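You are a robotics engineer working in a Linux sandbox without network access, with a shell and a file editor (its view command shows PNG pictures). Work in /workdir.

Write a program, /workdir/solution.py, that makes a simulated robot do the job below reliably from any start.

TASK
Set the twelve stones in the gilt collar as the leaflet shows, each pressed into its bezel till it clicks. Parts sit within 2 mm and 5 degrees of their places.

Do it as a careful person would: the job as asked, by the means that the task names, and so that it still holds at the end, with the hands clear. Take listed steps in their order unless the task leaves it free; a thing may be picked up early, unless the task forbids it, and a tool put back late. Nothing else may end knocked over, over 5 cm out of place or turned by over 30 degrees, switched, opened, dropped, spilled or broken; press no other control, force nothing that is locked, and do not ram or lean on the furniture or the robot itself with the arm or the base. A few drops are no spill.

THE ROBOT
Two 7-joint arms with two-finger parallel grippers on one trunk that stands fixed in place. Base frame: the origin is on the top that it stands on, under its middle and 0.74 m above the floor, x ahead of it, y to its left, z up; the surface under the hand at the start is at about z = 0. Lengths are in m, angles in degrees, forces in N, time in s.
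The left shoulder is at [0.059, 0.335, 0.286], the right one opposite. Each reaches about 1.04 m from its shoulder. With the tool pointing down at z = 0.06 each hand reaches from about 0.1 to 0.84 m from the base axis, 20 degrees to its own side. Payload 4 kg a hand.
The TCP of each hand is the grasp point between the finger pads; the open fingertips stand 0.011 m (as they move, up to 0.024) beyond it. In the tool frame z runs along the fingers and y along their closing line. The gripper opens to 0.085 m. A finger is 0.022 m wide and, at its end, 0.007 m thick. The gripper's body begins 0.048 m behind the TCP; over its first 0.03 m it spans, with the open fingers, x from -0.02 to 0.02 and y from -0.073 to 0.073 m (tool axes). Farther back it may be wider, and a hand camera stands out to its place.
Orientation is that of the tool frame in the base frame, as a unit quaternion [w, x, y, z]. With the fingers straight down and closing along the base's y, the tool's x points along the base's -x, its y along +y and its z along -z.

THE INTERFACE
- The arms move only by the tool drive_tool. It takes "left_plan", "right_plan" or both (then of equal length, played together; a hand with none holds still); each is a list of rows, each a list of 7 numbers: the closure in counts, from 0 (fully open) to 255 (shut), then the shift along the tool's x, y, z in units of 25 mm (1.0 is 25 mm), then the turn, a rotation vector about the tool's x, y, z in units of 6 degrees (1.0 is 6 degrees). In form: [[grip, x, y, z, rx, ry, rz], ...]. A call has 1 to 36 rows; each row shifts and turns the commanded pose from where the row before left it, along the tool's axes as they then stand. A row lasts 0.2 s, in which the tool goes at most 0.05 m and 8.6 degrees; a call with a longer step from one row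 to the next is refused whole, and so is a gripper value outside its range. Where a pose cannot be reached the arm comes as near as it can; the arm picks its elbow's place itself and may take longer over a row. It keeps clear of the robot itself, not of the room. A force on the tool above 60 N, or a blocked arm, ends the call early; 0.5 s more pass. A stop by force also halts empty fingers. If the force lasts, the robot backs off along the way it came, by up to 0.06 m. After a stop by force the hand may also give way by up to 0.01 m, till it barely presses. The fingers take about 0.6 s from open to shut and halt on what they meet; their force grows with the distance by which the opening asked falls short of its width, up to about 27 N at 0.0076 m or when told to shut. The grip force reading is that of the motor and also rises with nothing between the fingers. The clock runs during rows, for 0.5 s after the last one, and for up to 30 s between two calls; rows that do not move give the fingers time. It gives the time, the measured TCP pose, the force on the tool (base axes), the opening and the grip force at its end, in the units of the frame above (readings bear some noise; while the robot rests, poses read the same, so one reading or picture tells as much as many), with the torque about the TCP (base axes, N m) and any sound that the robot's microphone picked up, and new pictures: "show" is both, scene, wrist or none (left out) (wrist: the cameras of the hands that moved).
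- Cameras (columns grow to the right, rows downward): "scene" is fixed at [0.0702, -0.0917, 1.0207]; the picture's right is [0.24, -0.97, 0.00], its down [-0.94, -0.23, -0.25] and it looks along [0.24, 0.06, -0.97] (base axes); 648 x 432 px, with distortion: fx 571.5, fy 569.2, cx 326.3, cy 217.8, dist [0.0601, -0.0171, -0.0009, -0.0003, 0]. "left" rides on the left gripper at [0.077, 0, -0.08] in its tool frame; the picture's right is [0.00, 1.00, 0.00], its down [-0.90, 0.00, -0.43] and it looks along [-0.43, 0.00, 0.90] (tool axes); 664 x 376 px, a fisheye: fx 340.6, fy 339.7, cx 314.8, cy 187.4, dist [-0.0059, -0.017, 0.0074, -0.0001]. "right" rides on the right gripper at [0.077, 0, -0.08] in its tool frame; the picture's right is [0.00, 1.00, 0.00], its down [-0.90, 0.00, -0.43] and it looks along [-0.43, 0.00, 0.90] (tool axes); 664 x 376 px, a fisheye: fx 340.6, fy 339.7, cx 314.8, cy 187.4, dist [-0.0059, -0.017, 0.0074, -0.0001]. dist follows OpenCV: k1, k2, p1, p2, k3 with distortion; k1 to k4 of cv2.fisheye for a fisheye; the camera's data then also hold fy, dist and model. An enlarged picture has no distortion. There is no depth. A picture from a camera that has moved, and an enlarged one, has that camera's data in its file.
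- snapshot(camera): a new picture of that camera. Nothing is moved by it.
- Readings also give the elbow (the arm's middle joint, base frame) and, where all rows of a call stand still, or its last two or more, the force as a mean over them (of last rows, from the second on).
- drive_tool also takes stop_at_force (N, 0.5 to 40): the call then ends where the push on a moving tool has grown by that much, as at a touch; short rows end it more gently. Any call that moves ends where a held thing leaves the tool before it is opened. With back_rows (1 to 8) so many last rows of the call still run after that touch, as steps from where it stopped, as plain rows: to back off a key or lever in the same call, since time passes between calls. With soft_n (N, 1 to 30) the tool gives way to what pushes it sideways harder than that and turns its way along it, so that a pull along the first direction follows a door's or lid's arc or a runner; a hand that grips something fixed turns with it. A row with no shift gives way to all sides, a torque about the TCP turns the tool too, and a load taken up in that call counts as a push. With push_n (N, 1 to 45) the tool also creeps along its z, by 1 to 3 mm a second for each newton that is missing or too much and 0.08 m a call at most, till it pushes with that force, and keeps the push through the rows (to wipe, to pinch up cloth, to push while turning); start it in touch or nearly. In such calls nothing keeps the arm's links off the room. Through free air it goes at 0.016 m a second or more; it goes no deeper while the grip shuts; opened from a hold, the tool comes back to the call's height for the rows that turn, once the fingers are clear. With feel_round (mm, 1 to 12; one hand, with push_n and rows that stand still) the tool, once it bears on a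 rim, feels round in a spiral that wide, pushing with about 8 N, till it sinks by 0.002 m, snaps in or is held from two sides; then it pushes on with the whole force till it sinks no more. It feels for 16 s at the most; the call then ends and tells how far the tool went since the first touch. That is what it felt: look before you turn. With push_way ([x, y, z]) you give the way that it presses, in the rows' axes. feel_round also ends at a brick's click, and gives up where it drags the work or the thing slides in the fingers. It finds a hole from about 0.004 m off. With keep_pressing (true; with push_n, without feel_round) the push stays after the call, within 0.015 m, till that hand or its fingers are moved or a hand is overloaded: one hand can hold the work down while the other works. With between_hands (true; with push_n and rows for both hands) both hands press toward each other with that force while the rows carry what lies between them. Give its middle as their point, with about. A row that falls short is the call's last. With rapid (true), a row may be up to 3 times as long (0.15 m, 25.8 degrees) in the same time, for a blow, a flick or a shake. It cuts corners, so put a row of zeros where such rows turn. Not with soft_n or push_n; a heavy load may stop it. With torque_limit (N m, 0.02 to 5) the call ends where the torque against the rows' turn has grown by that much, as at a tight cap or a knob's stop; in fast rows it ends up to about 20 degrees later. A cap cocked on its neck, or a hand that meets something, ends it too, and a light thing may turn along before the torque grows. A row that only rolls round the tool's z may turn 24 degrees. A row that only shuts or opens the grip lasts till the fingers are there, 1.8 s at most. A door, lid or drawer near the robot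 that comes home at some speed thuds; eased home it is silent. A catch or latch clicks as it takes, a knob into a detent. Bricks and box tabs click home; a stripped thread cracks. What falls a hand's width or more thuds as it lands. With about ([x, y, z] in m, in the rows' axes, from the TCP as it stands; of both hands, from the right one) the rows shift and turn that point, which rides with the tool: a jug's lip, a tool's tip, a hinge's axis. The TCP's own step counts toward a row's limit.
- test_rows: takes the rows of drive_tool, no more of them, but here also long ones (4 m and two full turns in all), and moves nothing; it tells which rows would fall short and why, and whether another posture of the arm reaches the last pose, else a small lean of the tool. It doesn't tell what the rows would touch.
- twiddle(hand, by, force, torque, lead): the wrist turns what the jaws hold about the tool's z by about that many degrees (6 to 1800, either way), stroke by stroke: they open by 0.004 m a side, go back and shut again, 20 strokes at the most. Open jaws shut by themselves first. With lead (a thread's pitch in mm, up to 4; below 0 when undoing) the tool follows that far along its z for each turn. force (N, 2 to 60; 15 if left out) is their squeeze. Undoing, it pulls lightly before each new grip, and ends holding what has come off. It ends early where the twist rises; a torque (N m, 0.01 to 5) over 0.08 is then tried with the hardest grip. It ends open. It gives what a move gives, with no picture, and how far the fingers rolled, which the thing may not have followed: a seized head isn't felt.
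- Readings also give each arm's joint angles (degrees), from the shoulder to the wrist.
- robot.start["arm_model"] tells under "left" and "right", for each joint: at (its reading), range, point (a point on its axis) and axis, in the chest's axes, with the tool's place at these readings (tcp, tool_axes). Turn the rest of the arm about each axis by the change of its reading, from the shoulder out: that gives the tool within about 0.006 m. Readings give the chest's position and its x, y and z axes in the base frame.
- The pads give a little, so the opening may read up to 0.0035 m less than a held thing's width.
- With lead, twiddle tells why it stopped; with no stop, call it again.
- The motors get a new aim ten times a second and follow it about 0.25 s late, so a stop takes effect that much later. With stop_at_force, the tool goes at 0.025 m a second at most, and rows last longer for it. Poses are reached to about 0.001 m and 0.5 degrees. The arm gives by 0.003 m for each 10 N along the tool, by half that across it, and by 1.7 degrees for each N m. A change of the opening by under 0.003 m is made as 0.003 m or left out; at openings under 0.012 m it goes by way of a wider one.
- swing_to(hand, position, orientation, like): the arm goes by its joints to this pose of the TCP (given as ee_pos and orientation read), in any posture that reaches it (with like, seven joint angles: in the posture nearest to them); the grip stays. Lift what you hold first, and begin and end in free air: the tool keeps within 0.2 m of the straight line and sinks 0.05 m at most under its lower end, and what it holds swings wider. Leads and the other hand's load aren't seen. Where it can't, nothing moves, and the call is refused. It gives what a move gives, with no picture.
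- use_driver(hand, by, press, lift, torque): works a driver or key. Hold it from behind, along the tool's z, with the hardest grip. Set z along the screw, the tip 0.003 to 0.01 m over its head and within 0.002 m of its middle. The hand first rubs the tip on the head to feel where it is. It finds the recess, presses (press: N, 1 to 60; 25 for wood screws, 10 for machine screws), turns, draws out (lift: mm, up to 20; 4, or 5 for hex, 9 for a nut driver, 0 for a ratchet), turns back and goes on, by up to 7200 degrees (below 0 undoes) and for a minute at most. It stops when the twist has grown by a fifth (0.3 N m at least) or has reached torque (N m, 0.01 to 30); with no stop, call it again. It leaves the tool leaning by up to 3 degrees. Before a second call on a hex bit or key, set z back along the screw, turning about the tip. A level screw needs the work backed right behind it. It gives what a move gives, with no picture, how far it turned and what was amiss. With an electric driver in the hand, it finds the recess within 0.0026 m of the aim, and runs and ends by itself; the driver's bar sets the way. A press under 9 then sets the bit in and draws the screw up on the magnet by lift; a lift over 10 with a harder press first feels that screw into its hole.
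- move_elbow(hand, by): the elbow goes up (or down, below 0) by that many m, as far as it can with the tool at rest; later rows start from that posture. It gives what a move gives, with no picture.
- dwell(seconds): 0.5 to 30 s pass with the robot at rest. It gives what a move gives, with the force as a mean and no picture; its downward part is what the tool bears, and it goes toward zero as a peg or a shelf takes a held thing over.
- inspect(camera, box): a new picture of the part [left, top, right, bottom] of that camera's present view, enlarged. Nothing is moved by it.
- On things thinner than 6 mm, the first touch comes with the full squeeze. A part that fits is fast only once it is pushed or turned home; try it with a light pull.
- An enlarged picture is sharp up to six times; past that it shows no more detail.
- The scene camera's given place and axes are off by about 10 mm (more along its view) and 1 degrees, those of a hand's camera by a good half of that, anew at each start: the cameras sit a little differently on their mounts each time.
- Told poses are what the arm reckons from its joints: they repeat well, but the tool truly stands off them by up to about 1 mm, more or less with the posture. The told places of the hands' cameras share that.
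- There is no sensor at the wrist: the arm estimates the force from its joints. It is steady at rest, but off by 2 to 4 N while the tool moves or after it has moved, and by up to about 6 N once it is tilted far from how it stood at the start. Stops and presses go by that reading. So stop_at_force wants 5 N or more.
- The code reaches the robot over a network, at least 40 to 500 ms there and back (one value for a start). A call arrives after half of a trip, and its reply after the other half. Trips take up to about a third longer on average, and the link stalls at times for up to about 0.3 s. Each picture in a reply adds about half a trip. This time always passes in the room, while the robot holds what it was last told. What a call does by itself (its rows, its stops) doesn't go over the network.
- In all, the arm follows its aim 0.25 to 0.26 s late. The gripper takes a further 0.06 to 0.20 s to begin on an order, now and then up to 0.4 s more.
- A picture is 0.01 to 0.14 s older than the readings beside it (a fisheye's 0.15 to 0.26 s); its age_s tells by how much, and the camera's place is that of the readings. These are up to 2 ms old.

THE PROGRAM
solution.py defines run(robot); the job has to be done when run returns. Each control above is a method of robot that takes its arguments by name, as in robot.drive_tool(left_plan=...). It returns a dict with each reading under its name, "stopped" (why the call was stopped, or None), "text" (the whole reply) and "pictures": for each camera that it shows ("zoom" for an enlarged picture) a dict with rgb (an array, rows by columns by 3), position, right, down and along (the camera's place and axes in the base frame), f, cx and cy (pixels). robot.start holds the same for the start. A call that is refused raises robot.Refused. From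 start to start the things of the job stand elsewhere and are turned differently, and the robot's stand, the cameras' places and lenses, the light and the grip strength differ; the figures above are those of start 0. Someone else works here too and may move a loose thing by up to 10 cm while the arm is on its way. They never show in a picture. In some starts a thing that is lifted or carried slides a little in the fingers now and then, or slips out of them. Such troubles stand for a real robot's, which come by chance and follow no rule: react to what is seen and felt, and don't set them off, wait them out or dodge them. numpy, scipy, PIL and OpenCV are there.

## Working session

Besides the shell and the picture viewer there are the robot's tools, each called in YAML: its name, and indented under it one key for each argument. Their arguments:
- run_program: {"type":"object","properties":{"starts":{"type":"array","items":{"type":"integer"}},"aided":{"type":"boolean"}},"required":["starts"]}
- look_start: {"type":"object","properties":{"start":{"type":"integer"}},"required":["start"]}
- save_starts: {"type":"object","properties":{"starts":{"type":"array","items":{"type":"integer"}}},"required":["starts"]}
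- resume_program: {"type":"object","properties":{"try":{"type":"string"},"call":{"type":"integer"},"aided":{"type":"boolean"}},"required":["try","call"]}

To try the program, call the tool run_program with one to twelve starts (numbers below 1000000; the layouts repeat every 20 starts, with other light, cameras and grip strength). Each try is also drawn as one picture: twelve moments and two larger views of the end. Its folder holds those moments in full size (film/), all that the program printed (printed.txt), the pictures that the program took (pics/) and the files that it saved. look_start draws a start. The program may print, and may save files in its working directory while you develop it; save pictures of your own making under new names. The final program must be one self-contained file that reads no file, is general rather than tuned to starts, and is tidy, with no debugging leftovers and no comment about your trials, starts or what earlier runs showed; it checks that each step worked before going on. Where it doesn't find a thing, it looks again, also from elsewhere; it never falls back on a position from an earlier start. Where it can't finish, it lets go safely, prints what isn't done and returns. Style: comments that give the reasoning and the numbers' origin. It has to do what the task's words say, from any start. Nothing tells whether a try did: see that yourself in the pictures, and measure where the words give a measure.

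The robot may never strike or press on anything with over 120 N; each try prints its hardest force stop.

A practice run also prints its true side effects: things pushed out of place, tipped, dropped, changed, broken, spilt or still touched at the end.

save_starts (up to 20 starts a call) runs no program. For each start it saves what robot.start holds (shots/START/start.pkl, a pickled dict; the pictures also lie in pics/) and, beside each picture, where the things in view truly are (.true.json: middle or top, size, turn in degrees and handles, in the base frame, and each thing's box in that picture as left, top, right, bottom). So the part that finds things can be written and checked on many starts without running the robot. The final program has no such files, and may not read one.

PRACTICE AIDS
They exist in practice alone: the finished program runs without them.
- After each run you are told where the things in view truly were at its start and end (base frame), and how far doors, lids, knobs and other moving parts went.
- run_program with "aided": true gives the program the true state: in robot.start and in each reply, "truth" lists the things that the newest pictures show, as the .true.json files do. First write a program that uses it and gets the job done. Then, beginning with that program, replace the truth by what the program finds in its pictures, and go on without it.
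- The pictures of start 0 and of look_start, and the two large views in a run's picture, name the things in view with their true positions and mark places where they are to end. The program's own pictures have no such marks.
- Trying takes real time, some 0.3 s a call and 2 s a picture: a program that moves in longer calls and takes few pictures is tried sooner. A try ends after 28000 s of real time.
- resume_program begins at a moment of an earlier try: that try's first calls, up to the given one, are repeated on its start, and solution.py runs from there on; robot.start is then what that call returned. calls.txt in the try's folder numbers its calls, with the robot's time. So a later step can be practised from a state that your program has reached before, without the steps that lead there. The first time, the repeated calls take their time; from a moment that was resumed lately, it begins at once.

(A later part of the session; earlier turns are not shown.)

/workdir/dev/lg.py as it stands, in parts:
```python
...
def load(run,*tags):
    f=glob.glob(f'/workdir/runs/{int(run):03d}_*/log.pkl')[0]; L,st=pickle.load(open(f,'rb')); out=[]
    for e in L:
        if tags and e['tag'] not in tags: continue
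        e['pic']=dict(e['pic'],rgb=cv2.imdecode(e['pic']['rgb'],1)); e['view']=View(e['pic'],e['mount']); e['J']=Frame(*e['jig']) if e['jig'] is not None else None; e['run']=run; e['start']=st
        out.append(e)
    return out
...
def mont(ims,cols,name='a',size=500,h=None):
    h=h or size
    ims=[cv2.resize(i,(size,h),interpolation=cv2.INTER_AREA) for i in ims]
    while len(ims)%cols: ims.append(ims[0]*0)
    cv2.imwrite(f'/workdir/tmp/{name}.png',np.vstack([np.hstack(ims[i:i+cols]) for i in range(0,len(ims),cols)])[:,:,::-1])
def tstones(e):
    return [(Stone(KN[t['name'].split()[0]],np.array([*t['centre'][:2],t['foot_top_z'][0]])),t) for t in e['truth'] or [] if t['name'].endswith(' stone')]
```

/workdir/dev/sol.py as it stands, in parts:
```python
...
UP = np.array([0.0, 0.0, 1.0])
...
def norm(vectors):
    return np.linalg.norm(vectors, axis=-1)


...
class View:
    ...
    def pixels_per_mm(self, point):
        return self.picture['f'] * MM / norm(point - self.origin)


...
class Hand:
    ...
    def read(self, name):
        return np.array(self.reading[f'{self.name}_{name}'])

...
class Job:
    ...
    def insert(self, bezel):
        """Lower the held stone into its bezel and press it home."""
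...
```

```bash
cd /workdir; for s in 1 2 3 4; do echo == $s; grep -E "Trying|TILTED|REFUSED|TEST|Stopped|feel_round" runs/009_start$s/printed.txt | cut -c1-250; grep foot_height runs/009_start$s/printed.txt | awk '{printf "%s ",$3}'; echo; grep "HEARD" runs/009_start$s/printed.txt | grep -o "push_n': [0-9]*\|HEARD.*" | tr '\n' ' '; echo; grep -B3 "_run_code/fill/insert" runs/009_start$s/printed.txt | grep best_shift | sed 's/.*array//' | paste - - ; done
```

```text
== 1
49 84 fill/insert/rest r 8 {'push_n': 10, 'feel_round': 3} [ 0.2253 -0.009   0.0494] F [-0.1, -0.4, 1.6] w 0.03 38.9 q [90, 37, 38, 122, -40, 36, 142] STOP stopped in row 8 (right hand): it sank and bears again, or is held from two sides; the command
Trying again: the white stone did not click.
Trying again: the white stone did not click.
4.5 1.91 1.5 1.4 1.7 1.31 1.6 1.7 1.2 -0.99 1.5 -0.38 1.71 1.8 
push_n': 15 HEARD snap push_n': 25 HEARD snap push_n': 25 HEARD snap push_n': 25 HEARD snap push_n': 25 HEARD snap push_n': 25 HEARD snap push_n': 25 HEARD snap push_n': 15 HEARD snap push_n': 15 HEARD snap push_n': 15 HEARD snap push_n': 25 HEARD snap push_n': 15 HEARD snap 
([0.8 , 0.25]), 0.54)	([0.8, 0.2]), 0.73)
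([0.35, 0.05]), 0.67)	([-0.75,  2.7 ]), 0.26)
([-0.05,  0.2 ]), 0.74)	([2.35, 4.25]), 0.53)
([ 0.1, -0. ]), 0.72)	([-1.15,  3.65]), 0.56)
([ 0.05, -0.8 ]), 0.73)	([2.65, 0.6 ]), 0.76)
([-0.6 ,  0.25]), 0.71)	([-1.75,  2.75]), 0.73)
([-1.05,  0.15]), 0.69)	([ 1.1, -0.1]), 0.7)
([-0.05,  0.55]), 0.66)	([ 0.05, -0.7 ]), 0.62)
([0.3, 1. ]), 0.7)	([-1.2 , -1.05]), 0.74)
([ 0.85, -0.35]), 0.71)	([-1.85,  2.1 ]), 0.75)
([-0.9, -1.4]), 0.73)	([-2.45,  1.45]), 0.76)
([ 1.1, -0.2]), 0.71)	([-1.45,  0.9 ]), 0.78)
([ 0.35, -0.55]), 0.68)	([-1.2,  0.3]), 0.76)
([-0.3, -0.5]), 0.7)	([-0.3 , -2.95]), 0.63)
== 2
1.2 1.5 1.4 1.8 1.49 1.8 1.9 1.6 1.7 1.9 1.8 1.7 
push_n': 25 HEARD snap push_n': 25 HEARD snap push_n': 25 HEARD snap push_n': 15 HEARD snap push_n': 25 HEARD snap push_n': 15 HEARD snap push_n': 15 HEARD snap push_n': 15 HEARD snap push_n': 15 HEARD snap push_n': 15 HEARD snap push_n': 25 HEARD snap push_n': 25 HEARD snap 
([-0.6 ,  0.05]), 0.78)	([-0.65, -0.85]), 0.77)
([-0.15, -1.  ]), 0.78)	([-0.55,  0.3 ]), 0.65)
([ 0.4 , -0.65]), 0.75)	([-0.9 , -1.15]), 0.65)
([-0.9, -0.3]), 0.82)	([ 0.3, -0.9]), 0.73)
([ 0.65, -0.85]), 0.75)	([ 0.2 , -1.25]), 0.7)
([ 0.4, -0.4]), 0.78)	([ 0.8 , -0.35]), 0.75)
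([-0. , -0.8]), 0.77)	([-0.35, -1.  ]), 0.72)
([-0.15, -0.75]), 0.77)	([ 2.15, -2.  ]), 0.7)
([0.2 , 0.55]), 0.76)	([ 1.8 , -2.95]), 0.66)
([ 1.  , -0.55]), 0.61)	([ 0.7, -3.6]), 0.75)
([-0.45, -0.  ]), 0.7)	([-0.95, -3.05]), 0.74)
([ 1.15, -0.65]), 0.72)	([-1.45, -1.2 ]), 0.7)
== 3
Trying again: the blue stone is no longer where it was.
Trying again: the right hand stopped on its way: it fell short.
1.7 1.61 1.7 1.8 1.79 1.5 1.89 1.61 1.51 1.61 1.6 2.1 
push_n': 25 HEARD snap push_n': 15 HEARD snap push_n': 25 HEARD snap push_n': 15 HEARD snap push_n': 15 HEARD snap push_n': 15 HEARD snap push_n': 25 HEARD snap push_n': 15 HEARD snap push_n': 25 HEARD snap push_n': 15 HEARD snap push_n': 15 HEARD snap push_n': 15 HEARD snap 
([-0.2, -0.2]), 0.63)	([-0.05,  1.7 ]), 0.76)
([-0.45,  0.55]), 0.68)	([-0.95,  0.7 ]), 0.52)
([-0.25, -0.5 ]), 0.64)	([-0.65, -0.05]), 0.59)
([-0.15, -0.7 ]), 0.76)	([-0.05, -0.5 ]), 0.67)
([-0.7 ,  0.55]), 0.74)	([-1.25, -0.75]), 0.78)
([ 0.35, -1.3 ]), 0.73)	([ 0.85, -0.4 ]), 0.7)
([0.15, 0.5 ]), 0.65)	([1.35, 0.15]), 0.72)
([-1.2 ,  0.65]), 0.64)	([-0.55, -0.65]), 0.74)
([0.55, 0.45]), 0.61)	([-0.65,  1.25]), 0.75)
([-0.8 , -0.25]), 0.56)	([-0.9,  2.4]), 0.72)
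([-0.8,  0.7]), 0.68)	([-1.2,  2.3]), 0.56)
([0.05, 0.35]), 0.68)	([-1.4, -0.9]), 0.71)
== 4
Trying again: the white stone is no longer where it was.
1.61 1.69 1.6 1.6 1.6 1.0 1.2 1.9 1.6 1.71 1.7 1.6 
push_n': 25 HEARD snap push_n': 15 HEARD snap push_n': 15 HEARD snap push_n': 15 HEARD snap push_n': 25 HEARD snap push_n': 15 HEARD snap push_n': 25 HEARD snap push_n': 15 HEARD snap push_n': 25 HEARD snap push_n': 15 HEARD snap push_n': 15 HEARD snap push_n': 15 HEARD snap 
([-0.1 ,  0.85]), 0.7)	([-1.1 , -0.45]), 0.73)
([0.2 , 0.55]), 0.66)	([-0.5 ,  1.05]), 0.49)
([0.5 , 0.65]), 0.72)	([-0.45,  1.05]), 0.71)
([0.35, 0.55]), 0.64)	([-1.95,  1.45]), 0.64)
([0.15, 0.35]), 0.71)	([-0.15,  0.3 ]), 0.71)
([-0.85, -0.5 ]), 0.73)	([0.1 , 0.05]), 0.72)
([-0.45, -0.25]), 0.75)	([-0.1 ,  0.15]), 0.7)
([-1.1, -0. ]), 0.67)	([-2.3,  0. ]), 0.63)
([-0.4 ,  0.65]), 0.64)	([-1.85,  0.6 ]), 0.73)
([-0.35,  0.3 ]), 0.69)	([-0.6,  1.7]), 0.73)
([ 0.6 , -0.45]), 0.63)	([1.05, 2.2 ]), 0.7)
([-0.35, -0.5 ]), 0.64)	([-0.3 ,  0.55]), 0.56)
```

```bash
cd /workdir && grep -n "did not click" runs/009_start1/printed.txt; grep -B24 -A14 "did not click" runs/009_start1/printed.txt | cut -c1-210 | head -90; echo; grep -B6 -A6 "fell short" runs/009_start3/printed.txt | cut -c1-260
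```

```text
258:Trying again: the white stone did not click.
304:Trying again: the white stone did not click.
   > choose ('white', array([ 0.279, -0.286,  0.   ]), 'left')
245 382 reach/go/swing r swing  [ 0.0598 -0.7101  0.4199] F [-0.6, 0.0, 0.7] w 0.0196 0.0 q [35, -19, 104, 77, 18, 97, 133]  
246 383 reach/go/move r 1  [ 0.0601 -0.7099  0.42  ] F [-0.5, -0.1, 0.7] w 0.0196 0.1 q [35, -19, 104, 78, 18, 97, 133]  
247 385 pick/open_to/rest l 1  [0.1869 0.6852 0.4231] F [2.5, 0.6, -0.2] w 0.0268 0.0 q [53, -31, 83, 77, 32, 104, -82]  
248 393 reach/go/swing l swing  [ 0.279  -0.2858  0.075 ] F [2.3, 1.3, 0.4] w 0.0268 0.0 q [69, 60, -3, 52, 3, 69, -132]  
249 394 reach/go/move l 1  [ 0.2791 -0.2857  0.0755] F [2.2, 1.3, 0.7] w 0.0268 0.0 q [69, 59, -3, 52, 3, 69, -132]  
252 396 reach/reach/go l 2  [ 0.2792 -0.2857  0.0755] F [2.4, 1.1, 0.7] w 0.0268 0.0 q [69, 60, -3, 52, 3, 69, -132]  
253 398 fill/pick/move l 10 {'stop_at_force': 8} [ 0.2794 -0.2863  0.0299] F [1.8, 1.0, 1.1] w 0.0268 0.0 q [69, 62, -3, 55, 3, 63, -132]  
254 399 pick/shut/rest l 1  [ 0.2794 -0.2864  0.0298] F [1.8, 1.1, 1.1] w 0.0148 38.6 q [69, 62, -3, 55, 3, 63, -132]  
   > best_shift (array([-1.3 ,  1.45]), 0.71)
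   > see_in_hand [ 0.8076 -1.8519 29.7899]
256 400 fill/pick/move l 3  [ 0.279  -0.2858  0.0755] F [1.1, 0.2, -0.5] w 0.0148 38.9 q [69, 59, -4, 53, 4, 68, -132]  
258 408 reach/reach/go l 32  [ 0.2022 -0.012   0.076 ] F [2.8, -0.6, 0.4] w 0.0148 39.2 q [26, 48, -64, 118, 57, 53, 57]  
   > best_shift (array([ 0.85, -0.35]), 0.71)
   > best_shift (array([-1.85,  2.1 ]), 0.75)
260 409 _run_code/fill/insert l 4  [ 0.1895 -0.0093  0.0568] F [1.5, -0.1, 1.3] w 0.0148 38.9 q [29, 49, -61, 120, 60, 50, 53]  
261 412 fill/insert/move l 10 {'stop_at_force': 6} [ 0.19   -0.0092  0.0474] F [1.6, 0.9, 2.4] w 0.0148 39.1 q [30, 50, -60, 120, 62, 49, 52] STOP stopped in row 10 (left hand): the force on the tool changed by
   > foot_height -0.99
262 414 insert/press/rest l 8 {'push_n': 15} [ 0.19   -0.0092  0.0473] F [1.2, 3.5, 15.0] w 0.0148 38.9 q [30, 50, -60, 120, 62, 49, 52]  
263 416 insert/press/rest l 8 {'push_n': 25} [ 0.19   -0.0093  0.0472] F [0.7, 5.6, 25.4] w 0.0148 38.9 q [30, 50, -59, 120, 62, 49, 52]  
264 418 insert/press/rest l 8 {'push_n': 35} [ 0.1899 -0.0093  0.0472] F [0.5, 7.8, 35.8] w 0.0148 38.8 q [30, 50, -59, 120, 62, 49, 52]  
265 420 insert/press/rest l 8 {'push_n': 45} [ 0.1899 -0.0093  0.0471] F [0.6, 10.0, 45.8] w 0.0148 38.8 q [30, 50, -59, 120, 62, 49, 52]  
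266 421 fill/insert/press l 2  [ 0.1905 -0.0096  0.0473] F [3.1, 3.9, 10.2] w 0.0148 38.9 q [30, 50, -59, 120, 61, 49, 52]  
267 422 fill/insert/move l 3  [ 0.1895 -0.0098  0.0727] F [1.2, 1.0, -0.2] w 0.0148 38.9 q [28, 48, -63, 119, 57, 51, 55]  
Trying again: the white stone did not click.
269 426 reach/reach/go l 9  [ 0.1172 -0.1344  0.0766] F [1.8, 1.7, 1.0] w 0.0148 38.8 q [51, 51, -54, 99, 49, 56, 26]  
270 426 fill/put_down/move l 2  [ 0.1178 -0.1337  0.0379] F [0.9, 0.1, 1.0] w 0.0148 38.8 q [53, 54, -50, 101, 52, 52, 23]  
271 429 fill/put_down/move l 8 {'stop_at_force': 5} [ 0.1182 -0.1343  0.0271] F [2.8, 2.0, 0.9] w 0.0148 38.8 q [53, 55, -49, 101, 53, 50, 23]  
272 430 put_down/open_to/rest l 1  [ 0.1182 -0.1343  0.0271] F [3.0, 1.9, 1.1] w 0.0268 0.1 q [53, 55, -49, 101, 53, 50, 23]  
273 431 fill/put_down/move l 3  [ 0.1175 -0.1337  0.0757] F [0.3, 1.0, 0.4] w 0.0268 0.0 q [51, 50, -53, 100, 48, 56, 26]  
   > choose ('white', array([ 0.317, -0.271,  0.   ]), 'left')
274 432 pick/open_to/rest l 1  [ 0.1175 -0.1338  0.0756] F [0.7, 0.3, 0.4] w 0.0268 0.1 q [51, 50, -53, 99, 48, 56, 26]  
276 437 reach/reach/go l 12  [ 0.3167 -0.2713  0.0767] F [1.7, -0.1, 0.7] w 0.0268 0.0 q [55, 63, -32, 52, 30, 72, -21]  
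279 439 reach/reach/go l 3  [ 0.3165 -0.271   0.0759] F [2.0, 1.4, 0.8] w 0.0268 0.0 q [56, 63, -32, 52, 30, 72, -21]  
280 442 fill/pick/move l 10 {'stop_at_force': 8} [ 0.3167 -0.2709  0.03  ] F [1.4, 0.2, 0.0] w 0.0268 0.0 q [55, 66, -32, 54, 32, 67, -23]  
281 443 pick/shut/rest l 1  [ 0.3169 -0.2709  0.0304] F [1.8, 0.2, 0.6] w 0.0148 39.3 q [55, 66, -33, 54, 32, 67, -23]  
   > best_shift (array([1.45, 0.  ]), 0.67)
   > see_in_hand [ 0.8511 -1.257  30.3942]
283 444 fill/pick/move l 3  [ 0.3169 -0.2712  0.0768] F [2.0, 1.4, -1.2] w 0.0148 38.9 q [55, 63, -33, 52, 30, 72, -22]  
--
290 456 fill/insert/press l 2  [ 0.1893 -0.0106  0.0494] F [1.2, 1.3, 4.2] w 0.0148 38.7 q [31, 49, -58, 120, 60, 48, 53]  
291 457 insert/open_to/rest l 1  [ 0.1892 -0.0105  0.0485] F [1.5, 0.7, 1.3] w 0.0196 0.0 q [31, 49, -58, 120, 60, 48, 53]  
292 458 insert/rise/move l 3  [ 0.1891 -0.0108  0.0891] F [2.1, 0.0, -0.2] w 0.0196 0.1 q [28, 45, -64, 118, 54, 52, 58]  
   > choose ('white', array([ 0.1184, -0.1365, -0.    ]), 'left')
293 460 pick/open_to/rest l 1  [ 0.189  -0.0109  0.0884] F [2.3, 0.0, -0.3] w 0.0268 0.2 q [28, 45, -64, 118, 54, 52, 58]  
295 463 reach/reach/go l 7  [ 0.1179 -0.1369  0.0753] F [1.0, 1.1, 0.6] w 0.0268 0.0 q [52, 50, -52, 98, 47, 56, 28]  
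298 466 reach/reach/go l 3  [ 0.1188 -0.1346  0.0749] F [1.7, 0.9, 0.7] w 0.0268 0.0 q [52, 50, -52, 99, 47, 56, 27]  
299 468 fill/pick/move l 10 {'stop_at_force': 8} [ 0.1179 -0.1342  0.0288] F [1.2, 0.8, 1.4] w 0.0268 0.1 q [54, 54, -48, 100, 51, 50, 24]  
300 469 pick/shut/rest l 1  [ 0.118  -0.1342  0.0291] F [1.2, 0.9, 1.7] w 0.0148 38.4 q [54, 54, -48, 100, 51, 50, 24]  
   > best_shift (array([-0.45, -2.25]), 0.59)
   > see_in_hand [ 1.8955 -1.7194 29.0908]
302 471 fill/pick/move l 3  [ 0.1188 -0.135   0.076 ] F [1.8, -0.7, -0.6] w 0.0148 38.9 q [52, 50, -52, 99, 46, 55, 28]  
304 474 reach/reach/go l 11  [0.2101 0.0313 0.0745] F [0.5, 0.6, 0.0] w 0.0148 38.5 q [23, 42, -59, 124, 54, 45, 48]  
   > best_shift (array([ 1.1, -0.2]), 0.71)
   > best_shift (array([-1.45,  0.9 ]), 0.78)
306 476 _run_code/fill/insert l 4  [0.1985 0.0294 0.0557] F [2.0, 0.7, 0.1] w 0.0148 39.1 q [27, 43, -55, 126, 57, 42, 43]  
307 478 fill/insert/move l 10 {'stop_at_force': 6} [0.1994 0.0293 0.0473] F [0.7, 0.9, 0.8] w 0.0148 38.8 q [28, 44, -54, 126, 59, 41, 41] STOP stopped in row 10 (left hand): the force on the tool changed by as
   > foot_height -0.38
308 480 insert/press/rest l 8 {'push_n': 15} [0.1994 0.0293 0.0472] F [-0.3, 3.5, 14.9] w 0.0148 38.8 q [28, 44, -53, 126, 59, 40, 41]  
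309 483 insert/press/rest l 8 {'push_n': 25} [0.1994 0.0293 0.0471] F [-0.5, 5.1, 25.9] w 0.0148 38.5 q [28, 44, -53, 126, 59, 40, 41]  
310 485 insert/press/rest l 8 {'push_n': 35} [0.1993 0.0293 0.0471] F [-1.0, 6.8, 34.2] w 0.0148 38.9 q [28, 44, -53, 126, 59, 40, 41]  
311 487 insert/press/rest l 8 {'push_n': 45} [0.1993 0.0293 0.0471] F [-1.1, 8.6, 45.4] w 0.0148 39.0 q [28, 44, -53, 126, 59, 40, 41]  
312 488 fill/insert/press l 2  [0.1992 0.0296 0.0472] F [0.9, 1.9, 11.1] w 0.0148 39.0 q [28, 44, -53, 126, 59, 40, 41]  
313 489 fill/insert/move l 3  [0.1994 0.0292 0.0726] F [2.1, 0.9, 0.7] w 0.0148 39.0 q [25, 42, -58, 125, 53, 44, 46]  
Trying again: the white stone did not click.
315 493 reach/reach/go l 11  [ 0.1182 -0.1347  0.0747] F [1.1, 0.8, 0.5] w 0.0148 38.9 q [50, 52, -55, 99, 49, 57, 41]  
316 494 fill/put_down/move l 2  [ 0.1197 -0.1332  0.0367] F [1.0, 1.1, 1.2] w 0.0148 39.0 q [52, 55, -51, 101, 53, 52, 38]  
317 496 fill/put_down/move l 8 {'stop_at_force': 5} [ 0.1199 -0.1334  0.0267] F [2.4, 1.4, 4.0] w 0.0148 38.7 q [52, 56, -50, 101, 54, 51, 38]  
318 497 put_down/open_to/rest l 1  [ 0.1197 -0.133   0.0255] F [1.2, 1.4, 0.4] w 0.0268 0.0 q [52, 56, -50, 101, 54, 51, 38]  
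319 498 fill/put_down/move l 3  [ 0.1198 -0.133   0.0744] F [2.9, 0.0, -0.4] w 0.0268 0.0 q [50, 51, -54, 99, 49, 56, 41]  
   > choose ('white', array([ 0.1183, -0.1356, -0.    ]), 'left')
320 500 pick/open_to/rest l 1  [ 0.1198 -0.133   0.0744] F [2.8, 0.2, -0.4] w 0.0268 0.2 q [50, 51, -54, 99, 49, 56, 41]  
322 502 reach/reach/go l 3  [ 0.1185 -0.135   0.0758] F [1.3, 1.3, 1.4] w 0.0268 0.2 q [51, 51, -54, 99, 49, 57, 41]  
325 504 reach/reach/go l 2  [ 0.1191 -0.1331  0.0759] F [1.3, 1.6, 1.7] w 0.0268 0.0 q [51, 51, -54, 99, 49, 56, 41]  
326 507 fill/pick/move l 10 {'stop_at_force': 8} [ 0.1192 -0.1327  0.0292] F [1.7, 1.0, 1.3] w 0.0268 0.1 q [53, 55, -50, 100, 53, 52, 38]  
327 508 pick/shut/rest l 1  [ 0.1193 -0.1326  0.0292] F [1.2, 0.6, 1.3] w 0.0148 38.9 q [53, 55, -50, 100, 53, 52, 39]  
   > best_shift (array([-1.4, -2.2]), 0.57)
   > see_in_hand [ 2.2109 -1.7726 29.1932]
329 509 fill/pick/move l 3  [ 0.1191 -0.1329  0.0762] F [2.2, 1.5, -0.3] w 0.0148 39.1 q [50, 51, -54, 99, 49, 57, 42]  

246 398 insert/press/rest r 8 {'push_n': 15} [ 0.2453 -0.059   0.0483] F [0.4, -2.8, 16.0] w 0.0149 34.6 q [48, 31, -10, 128, 14, 22, -69]  HEARD snap
247 399 fill/insert/press r 2  [ 0.2452 -0.0592  0.0483] F [2.7, -2.0, 3.6] w 0.0149 34.8 q [48, 31, -10, 128, 14, 22, -69]  
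248 400 insert/open_to/rest r 1  [ 0.2452 -0.0594  0.0482] F [-0.1, -0.9, 0.2] w 0.0195 0.0 q [48, 31, -10, 128, 14, 22, -69]  
249 401 insert/rise/move r 2  [ 0.2435 -0.0593  0.0881] F [-0.6, 0.0, 1.0] w 0.0195 0.1 q [46, 25, -13, 126, 11, 30, -67]  
   > choose ('white', array([ 0.178, -0.169,  0.   ]), 'left')
251 411 reach/reach/go r 27  [ 0.0614 -0.7076  0.4257] F [-0.6, 0.7, 0.9] w 0.0195 0.0 q [34, -32, 82, 77, 33, 105, -64]  
Trying again: the right hand stopped on its way: it fell short.
   > choose ('white', array([ 0.178, -0.169,  0.   ]), 'right')
252 414 pick/open_to/rest r 1  [ 0.061  -0.708   0.4247] F [-0.3, 0.2, 0.4] w 0.0267 0.1 q [34, -32, 82, 77, 33, 105, -64]  
254 424 reach/reach/go r 36  [ 0.1827 -0.1687  0.0755] F [-1.4, -1.4, 2.2] w 0.0267 0.1 q [27, 26, -10, 136, -13, 35, -25]  
257 427 reach/reach/go r 5  [ 0.1808 -0.1685  0.0764] F [-1.7, -2.0, 3.0] w 0.0267 0.0 q [31, 27, -12, 134, -6, 38, -21]  
258 429 fill/pick/move r 10 {'stop_at_force': 8} [ 0.1809 -0.1682  0.0307] F [-2.0, -0.4, 2.4] w 0.0267 0.1 q [32, 36, -11, 135, -6, 28, -21]  
259 431 pick/shut/rest r 1  [ 0.1808 -0.1681  0.0306] F [-1.8, -0.4, 2.2] w 0.0149 34.7 q [33, 36, -10, 135, -6, 28, -22]  
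```

```bash
cd /workdir && python3 - <<'E'
s=open('dev/lg.py').read()
s=s.replace("""f=glob.glob(f'/workdir/runs/{int(run):03d}_*/log.pkl')[0]""","""r,_,n=str(run).partition('.'); f=glob.glob(f'/workdir/runs/{int(r):03d}_start{n or "*"}/log.pkl')[0]""")
open('dev/lg.py','w').write(s)
E
cat > tmp/t3.py <<'E'
import sys; sys.path.insert(0,'/workdir/dev')
from lg import *
for run in sys.argv[1:]:
  print(run)
  L=load(run,'see_in_hand','see_bezel'); ims=[]
  for e in L:
    v=e['view']; T=tstones(e); R=e['R']
    st,t=min(T,key=lambda x:norm(x[0].foot-e['p']+UP*.029))
    h=R.T@(st.foot-e['p'])*1000
    if e['tag']=='see_in_hand': print('\n',e['n'],e['hand'][0],st.kind.name.ljust(5),h.round(1),t['tilt'],end=' | '); h0=h
    else: print((h-h0).round(1),t['tilt'],'held',(e['held']*1000).round(1),end='')
  print()
print(t)
E
python3 tmp/t3.py 9.1 9.2 9.3 9.4
```

```text
9.1

 42 r teal  [-1.4  0.3 29. ] 0 | [ 0.   0.6 -0.1] 0 held [ 0.5  0.2 29. ]
 77 l red   [-0.1  0.1 29.3] 0 | [-0.3  0.2  0.3] 1 held [ 0.9 -0.7 29.3]
 97 l red   [ 0.9  0.  29.8] 0 | [ 0.5  0.2 -0.4] 0 held [ 2.9 -1.2 29.8]
 117 l blue  [ 0.8  0.5 29.3] 0 | [ 0.  -0.3 -0.1] 0 held [ 1.3 -0.9 29.3]
 137 l blue  [ 2.2  0.1 30.2] 0 | 
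 153 l blue  [ 0.3  0.4 29. ] 0 | [ 0.5  0.  -0.3] 0 held [ 1.4 -1.  29. ]
 173 l green [ 0.7  0.2 29.8] 0 | [-1.  -0.7 -0.3] 0 held [ 1.3 -1.6 29.8]
 195 r green [ 0.3  1.1 28.4] 0 | [ 0.  -2.  -0.5] 0 held [ 1.3  0.8 28.4]
 215 r white [-1.6 -0.7 28.8] 0 | [ 0.5  0.4 -0.3] 0 held [-0.7  0.2 28.8]
 234 r white [ 0.5 -0.3 29.5] 0 | [-1.3  0.9 -0.6] 0 held [ 1.5 -0.1 29.5]
 255 l white [ 0.2 -0.6 29.8] 0 | [-0.1  0.8 -1.8] 0 held [ 0.8 -1.9 29.8]
 282 l white [ 0.1 -0.2 30.4] 0 | [ 0.6 -0.6 -0.3] 0 held [ 0.9 -1.3 30.4]
 301 l white [-0.1  0.  29.1] 0 | [ 0.2 -0.3 -1.6] 0 held [ 1.9 -1.7 29.1]
 328 l white [ 1.3 -0.2 29.2] 0 | [-0.7  0.4 -0.4] 0 held [ 2.2 -1.8 29.2]
 350 r white [ 0.6  0.  28.8] 0 | 
 366 r white [-0.2 -1.2 29.3] 0 | [ 0.3  1.4 -0.2] 0 held [ 1.5  0.4 29.3]
9.2

 42 r teal  [ 1.1 -0.8 28.7] 0 | [-0.9  0.1  0.2] 0 held [ 1.2  1.  28.7]
 62 r red   [-0.2  0.3 28.8] 0 | [ 0.2  0.4 -0.3] 0 held [ 0.3  1.2 28.8]
 82 r red   [ 0.2  0.1 29.7] 0 | [-0.6 -0.1 -0.4] 0 held [-0.5  0.5 29.7]
 102 r blue  [-0.5  0.2 29.9] 0 | [0.5 0.1 0.2] 0 held [-0.9  1.1 29.9]
 121 r blue  [-0.7 -0.2 29.9] 0 | [-0.3 -0.1 -0.4] 0 held [-1.  -0.  29.9]
 141 r green [ 1.3 -0.5 29.9] 0 | 
 157 r green [-1.2 -0.7 29.8] 0 | [0.5 1.5 0.6] 0 held [-0.2  0.8 29.8]
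 176 r green [ 1.1 -0.2 30.2] 0 | 
 192 r green [ 0.6 -0.3 29.4] 0 | [-0.1  0.5 -0.7] 0 held [ 1.3  0.5 29.4]
 211 r white [-0.  -0.1 30.1] 0 | [-0.5  0.  -0.3] 0 held [-0.4  0.8 30.1]
 230 r white [ 0.9  0.2 29.9] 0 | [-0.8 -0.9  0.2] 0 held [-0.2  0.6 29.9]
 249 r white [-0.8 -0.5 29.9] 0 | [-0.5  0.5  0.8] 0 held [-0.2  0.8 29.9]
 268 r white [-0.5 -0.8 29.9] 0 | [-1.1  0.9  0.4] 0 held [-0.6  0.9 29.9]
 303 l white [-0.2  0.6 29.7] 0 | [-0.5  0.   0.4] 0 held [ 1.1 -0.2 29.7]
9.3

 42 r teal  [-1.  -0.6 28.9] 0 | [-0.1  0.6 -0.3] 1 held [ 0.5 -0.8 28.9]
 62 r red   [ 0.2 -0.7 28.3] 0 | [ 0.6  0.6 -0.5] 0 held [ 1.7 -0.4 28.3]
 96 l red   [-0.6 -0.3 30.1] 0 | [-1.1  1.5  0.7] 0 held [-1.4  0.7 30.1]
 121 l blue  [ 1.   0.7 29.3] 0 | [-0.   0.1  0.1] 0 held [ 2.3  0.5 29.3]
 140 l blue  [ 0.1  0.9 30.5] 0 | [ 0.1 -1.7  0.2] 0 held [ 1.5  0.  30.5]
 159 l green [-0.5 -0.2 30. ] 0 | [-0.8  1.2  0.2] 0 held [ 1.1  1.1 30. ]
 180 r green [-0.1 -0.1 29. ] 0 | [ 0.1 -0.4  0.6] 0 held [ 1.4 -0.1 29. ]
 200 r white [-1.   0.4 29.7] 0 | [ 0.7 -0.3 -0.2] 0 held [ 1.5 -0.3 29.7]
 219 r white [-0.1  0.4 29.3] 0 | [-0.3 -0.2 -0.1] 0 held [ 1.1  0.3 29.3]
 239 r white [-6.2 -0.2 29.4] 0 | [-0.4 -0.1 -0.1] 0 held [-4.3 -0.9 29.4]
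 260 r white [ 7.7 -0.1 29.8] 0 | 
 276 r white [-0.  -0.1 28.9] 0 | [ 0.4 -0.1  0.2] 0 held [ 1.4 -0.4 28.9]
 298 l white [ 0.9  1.4 30.3] 0 | 
 314 l white [-0.3  1.  29.3] 0 | [-0.3  0.5  0.5] 0 held [-0.8  0.4 29.3]
9.4

 42 r teal  [ 7.6  0.2 29.1] 0 | 
 58 r teal  [ 1.2  1.2 28.5] 0 | [-0.4 -0.7 -0.3] 0 held [ 1.   0.9 28.5]
 93 l red   [ 0.3  0.4 30.1] 0 | [ 0.2 -0.9 -0.1] 0 held [ 1.6  0.  30.1]
 112 l red   [-0.3  0.1 29. ] 0 | [ 0.1  0.3 -0.2] 0 held [ 1.  -0.5 29. ]
 131 l blue  [ 6.7 -0.1 29.6] 0 | [0.3 0.1 0.9] 1 held [ 7.5 -0.7 29.6]
 152 r blue  [ 0.1  0.8 29.9] 0 | [-0.7 -0.1  0.4] 0 held [-0.5  0.6 29.9]
 172 r green [ 0.9  0.8 29.5] 0 | [-0.3 -0.6 -0.6] 0 held [ 0.4  0.8 29.5]
 191 r green [ 6.  -0.5 30.1] 0 | [ 0.8  0.4 -0.4] 0 held [ 6.  -0.2 30.1]
 211 r white [ 0.4  0.3 29.8] 0 | [0.1 0.1 0.2] 0 held [ 0.8  0.  29.8]
 230 r white [-0.3 -0.4 29.3] 0 | [ 0.4 -0.   0.3] 1 held [ 0.  -0.4 29.3]
 254 r white [ 0.9 -0.2 29.6] 0 | [ 0.6  0.  -0.3] 0 held [ 1.3 -0.2 29.6]
 276 l white [-0.3 -0.3 29.4] 0 | [-0.4  0.1 -0. ] 0 held [ 0.4 -0.5 29.4]
 297 r white [ 1.6 -0.8 29.9] 0 | 
 313 r white [-0.4 -0.  29. ] 0 | [-0.2  0.4  0.6] 0 held [-0.5  0.5 29. ]
{'name': 'white stone', 'centre': [0.227, 0.072, 0.053], 'size': [0.015, 0.015, 0.014], 'yaw': -22.0, 'tilt': 0, 'foot_top_z': [0.045, 0.06]}
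```

```bash
cd /workdir && cat > tmp/t4.py <<'E'
import sys; sys.path.insert(0,'/workdir/dev')
from lg import *
ims=[]
for run in sys.argv[1:]:
  for e in load(run,'look_from')[:4]:
    im=e['view'].rgb.copy(); ims.append(im); print(run,im.shape,e['view'].origin,e['view'].pixels_per_mm(e['view'].origin*[1,1,0]))
mont(ims,4,'a',500,378)
E
python3 tmp/t4.py 9.1 9.2 9.3 9.4
```

```text
9.1 (664, 664, 3) [ 0.331 -0.206  0.346] 1.2030578916916463
9.1 (664, 664, 3) [ 0.111 -0.194  0.347] 1.2004062076913111
9.1 (664, 664, 3) [0.114 0.168 0.346] 1.2037474872799854
9.1 (664, 664, 3) [0.335 0.184 0.346] 1.2040941238156333
9.2 (664, 664, 3) [ 0.436 -0.109  0.354] 1.1756108209068277
9.2 (664, 664, 3) [ 0.215 -0.088  0.355] 1.1749031279689044
9.2 (664, 664, 3) [0.218 0.218 0.355] 1.1739302418356665
9.2 (664, 664, 3) [0.437 0.29  0.356] 1.1719529674552265
9.3 (664, 664, 3) [ 0.394 -0.258  0.344] 1.2121113697245458
9.3 (664, 664, 3) [ 0.157 -0.243  0.345] 1.2084755082296734
9.3 (664, 664, 3) [0.151 0.118 0.343] 1.2146774018462874
9.3 (664, 664, 3) [0.389 0.143 0.344] 1.211665436843377
9.4 (664, 664, 3) [ 0.333 -0.216  0.349] 1.1941538492544437
9.4 (664, 664, 3) [ 0.113 -0.195  0.349] 1.1947695995884482
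9.4 (664, 664, 3) [0.116 0.164 0.35 ] 1.1900270684718897
9.4 (664, 664, 3) [0.333 0.195 0.349] 1.192705189922558
```

View /workdir/tmp/a.png

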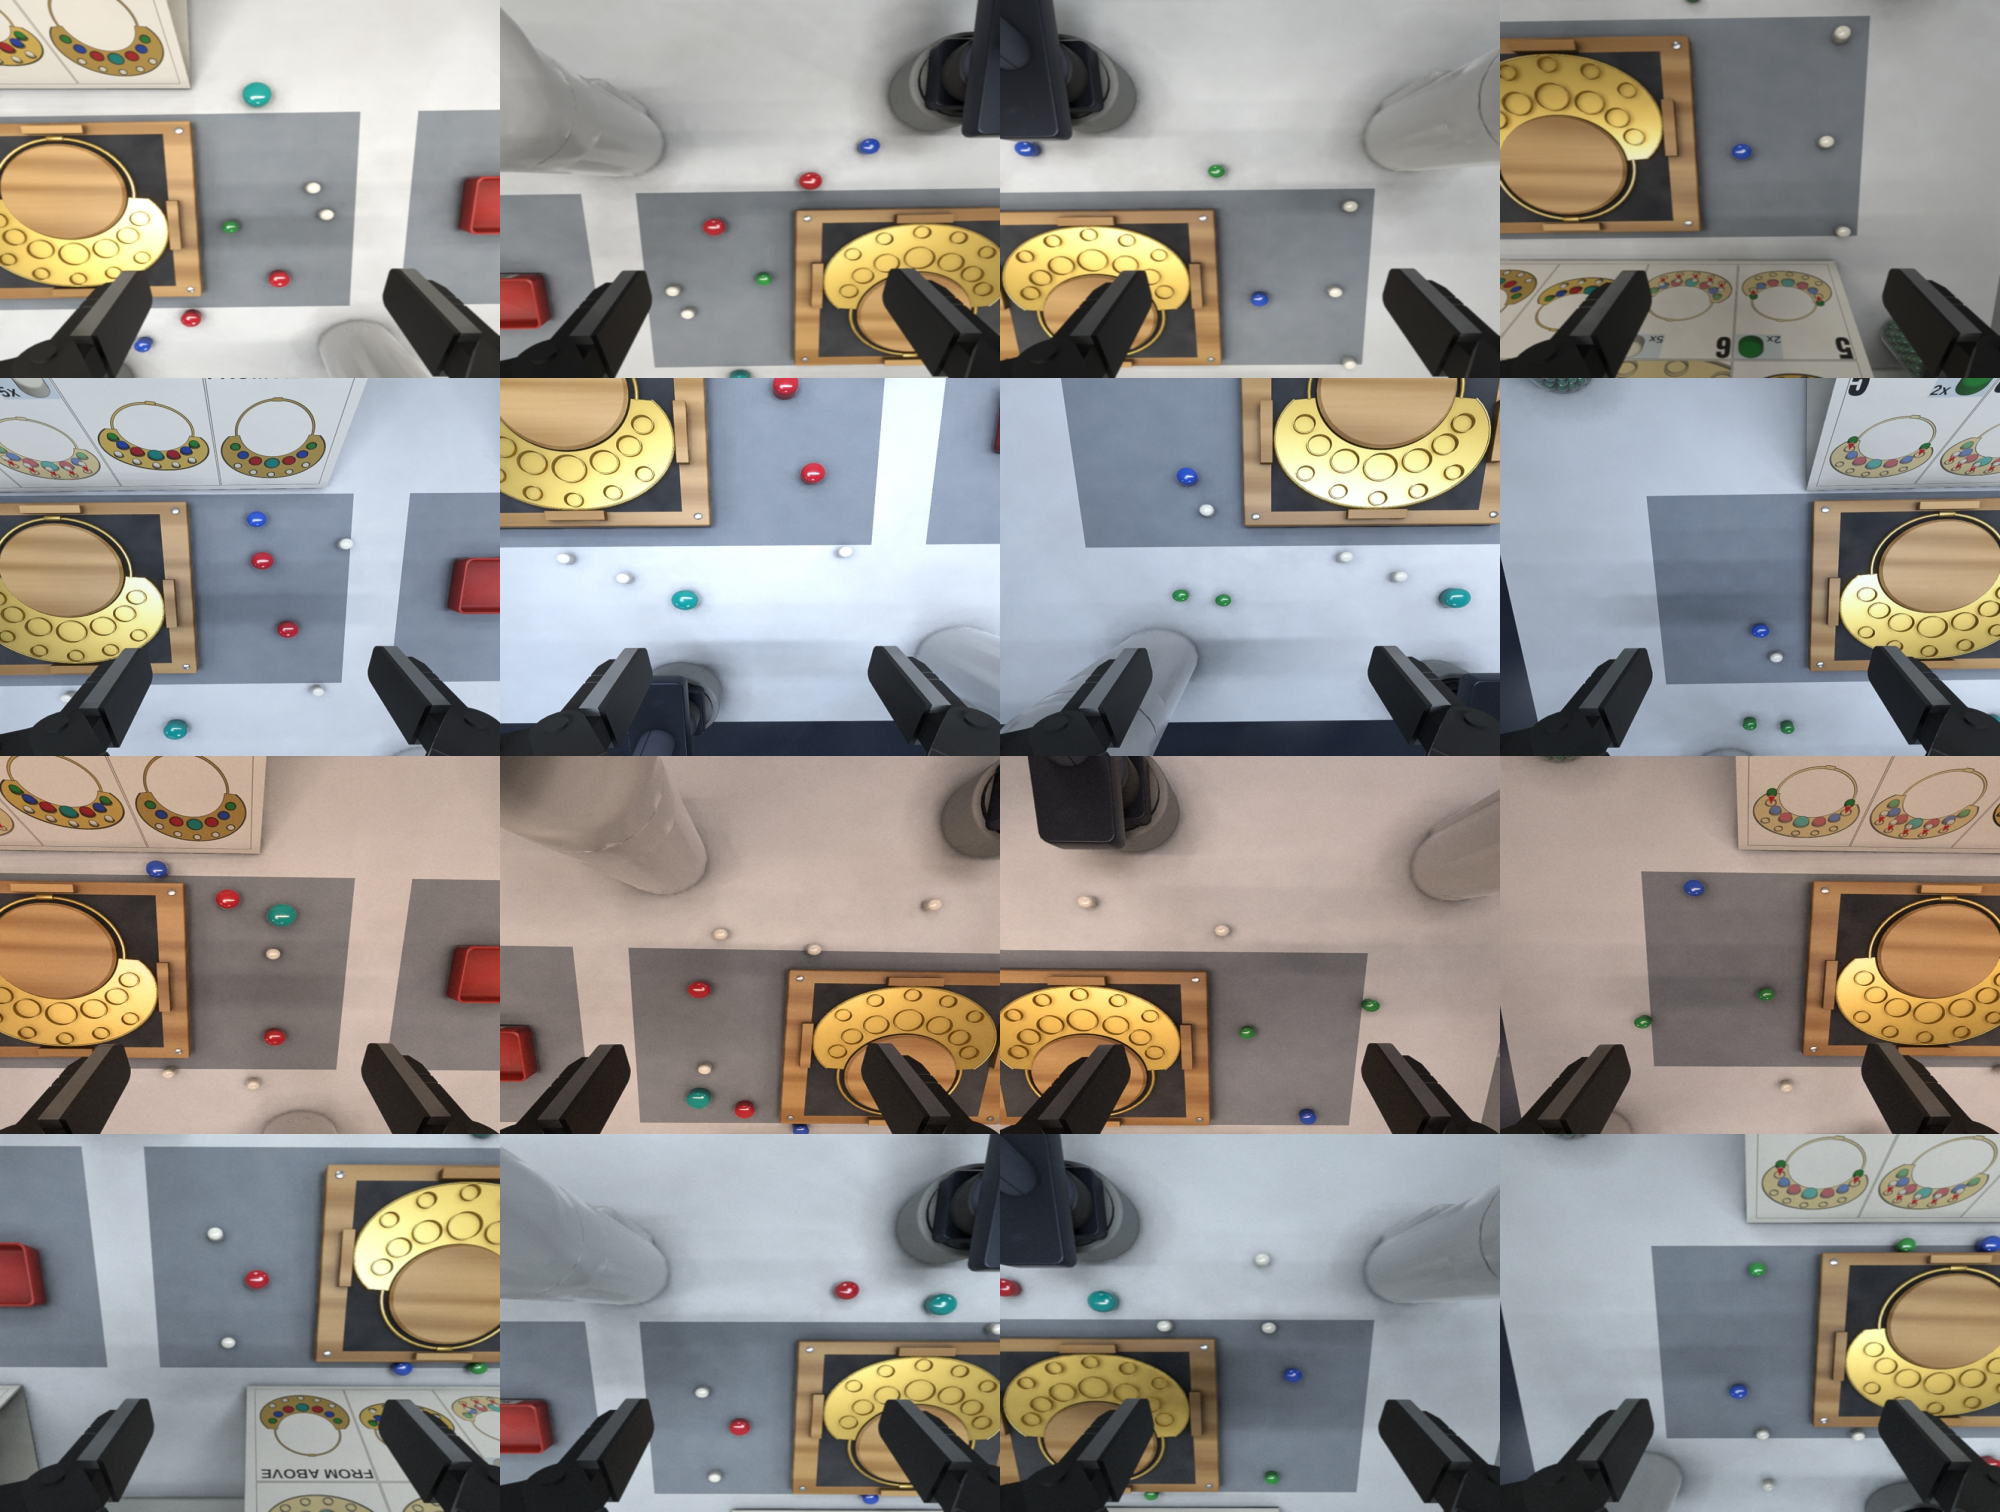

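```bash
cd /workdir && cat > tmp/t5.py <<'E'
import sys; sys.path.insert(0,'/workdir/dev')
from lg import *
ims=[]
for run in sys.argv[1:]:
  for e in load(run,'look_again')[-10:]:
    im=e['view'].rgb.copy(); ims.append(im)
mont(ims,8,'a',250)
E
python3 tmp/t5.py 9.1 9.2 9.3 9.4
```

```text
(no output)
```

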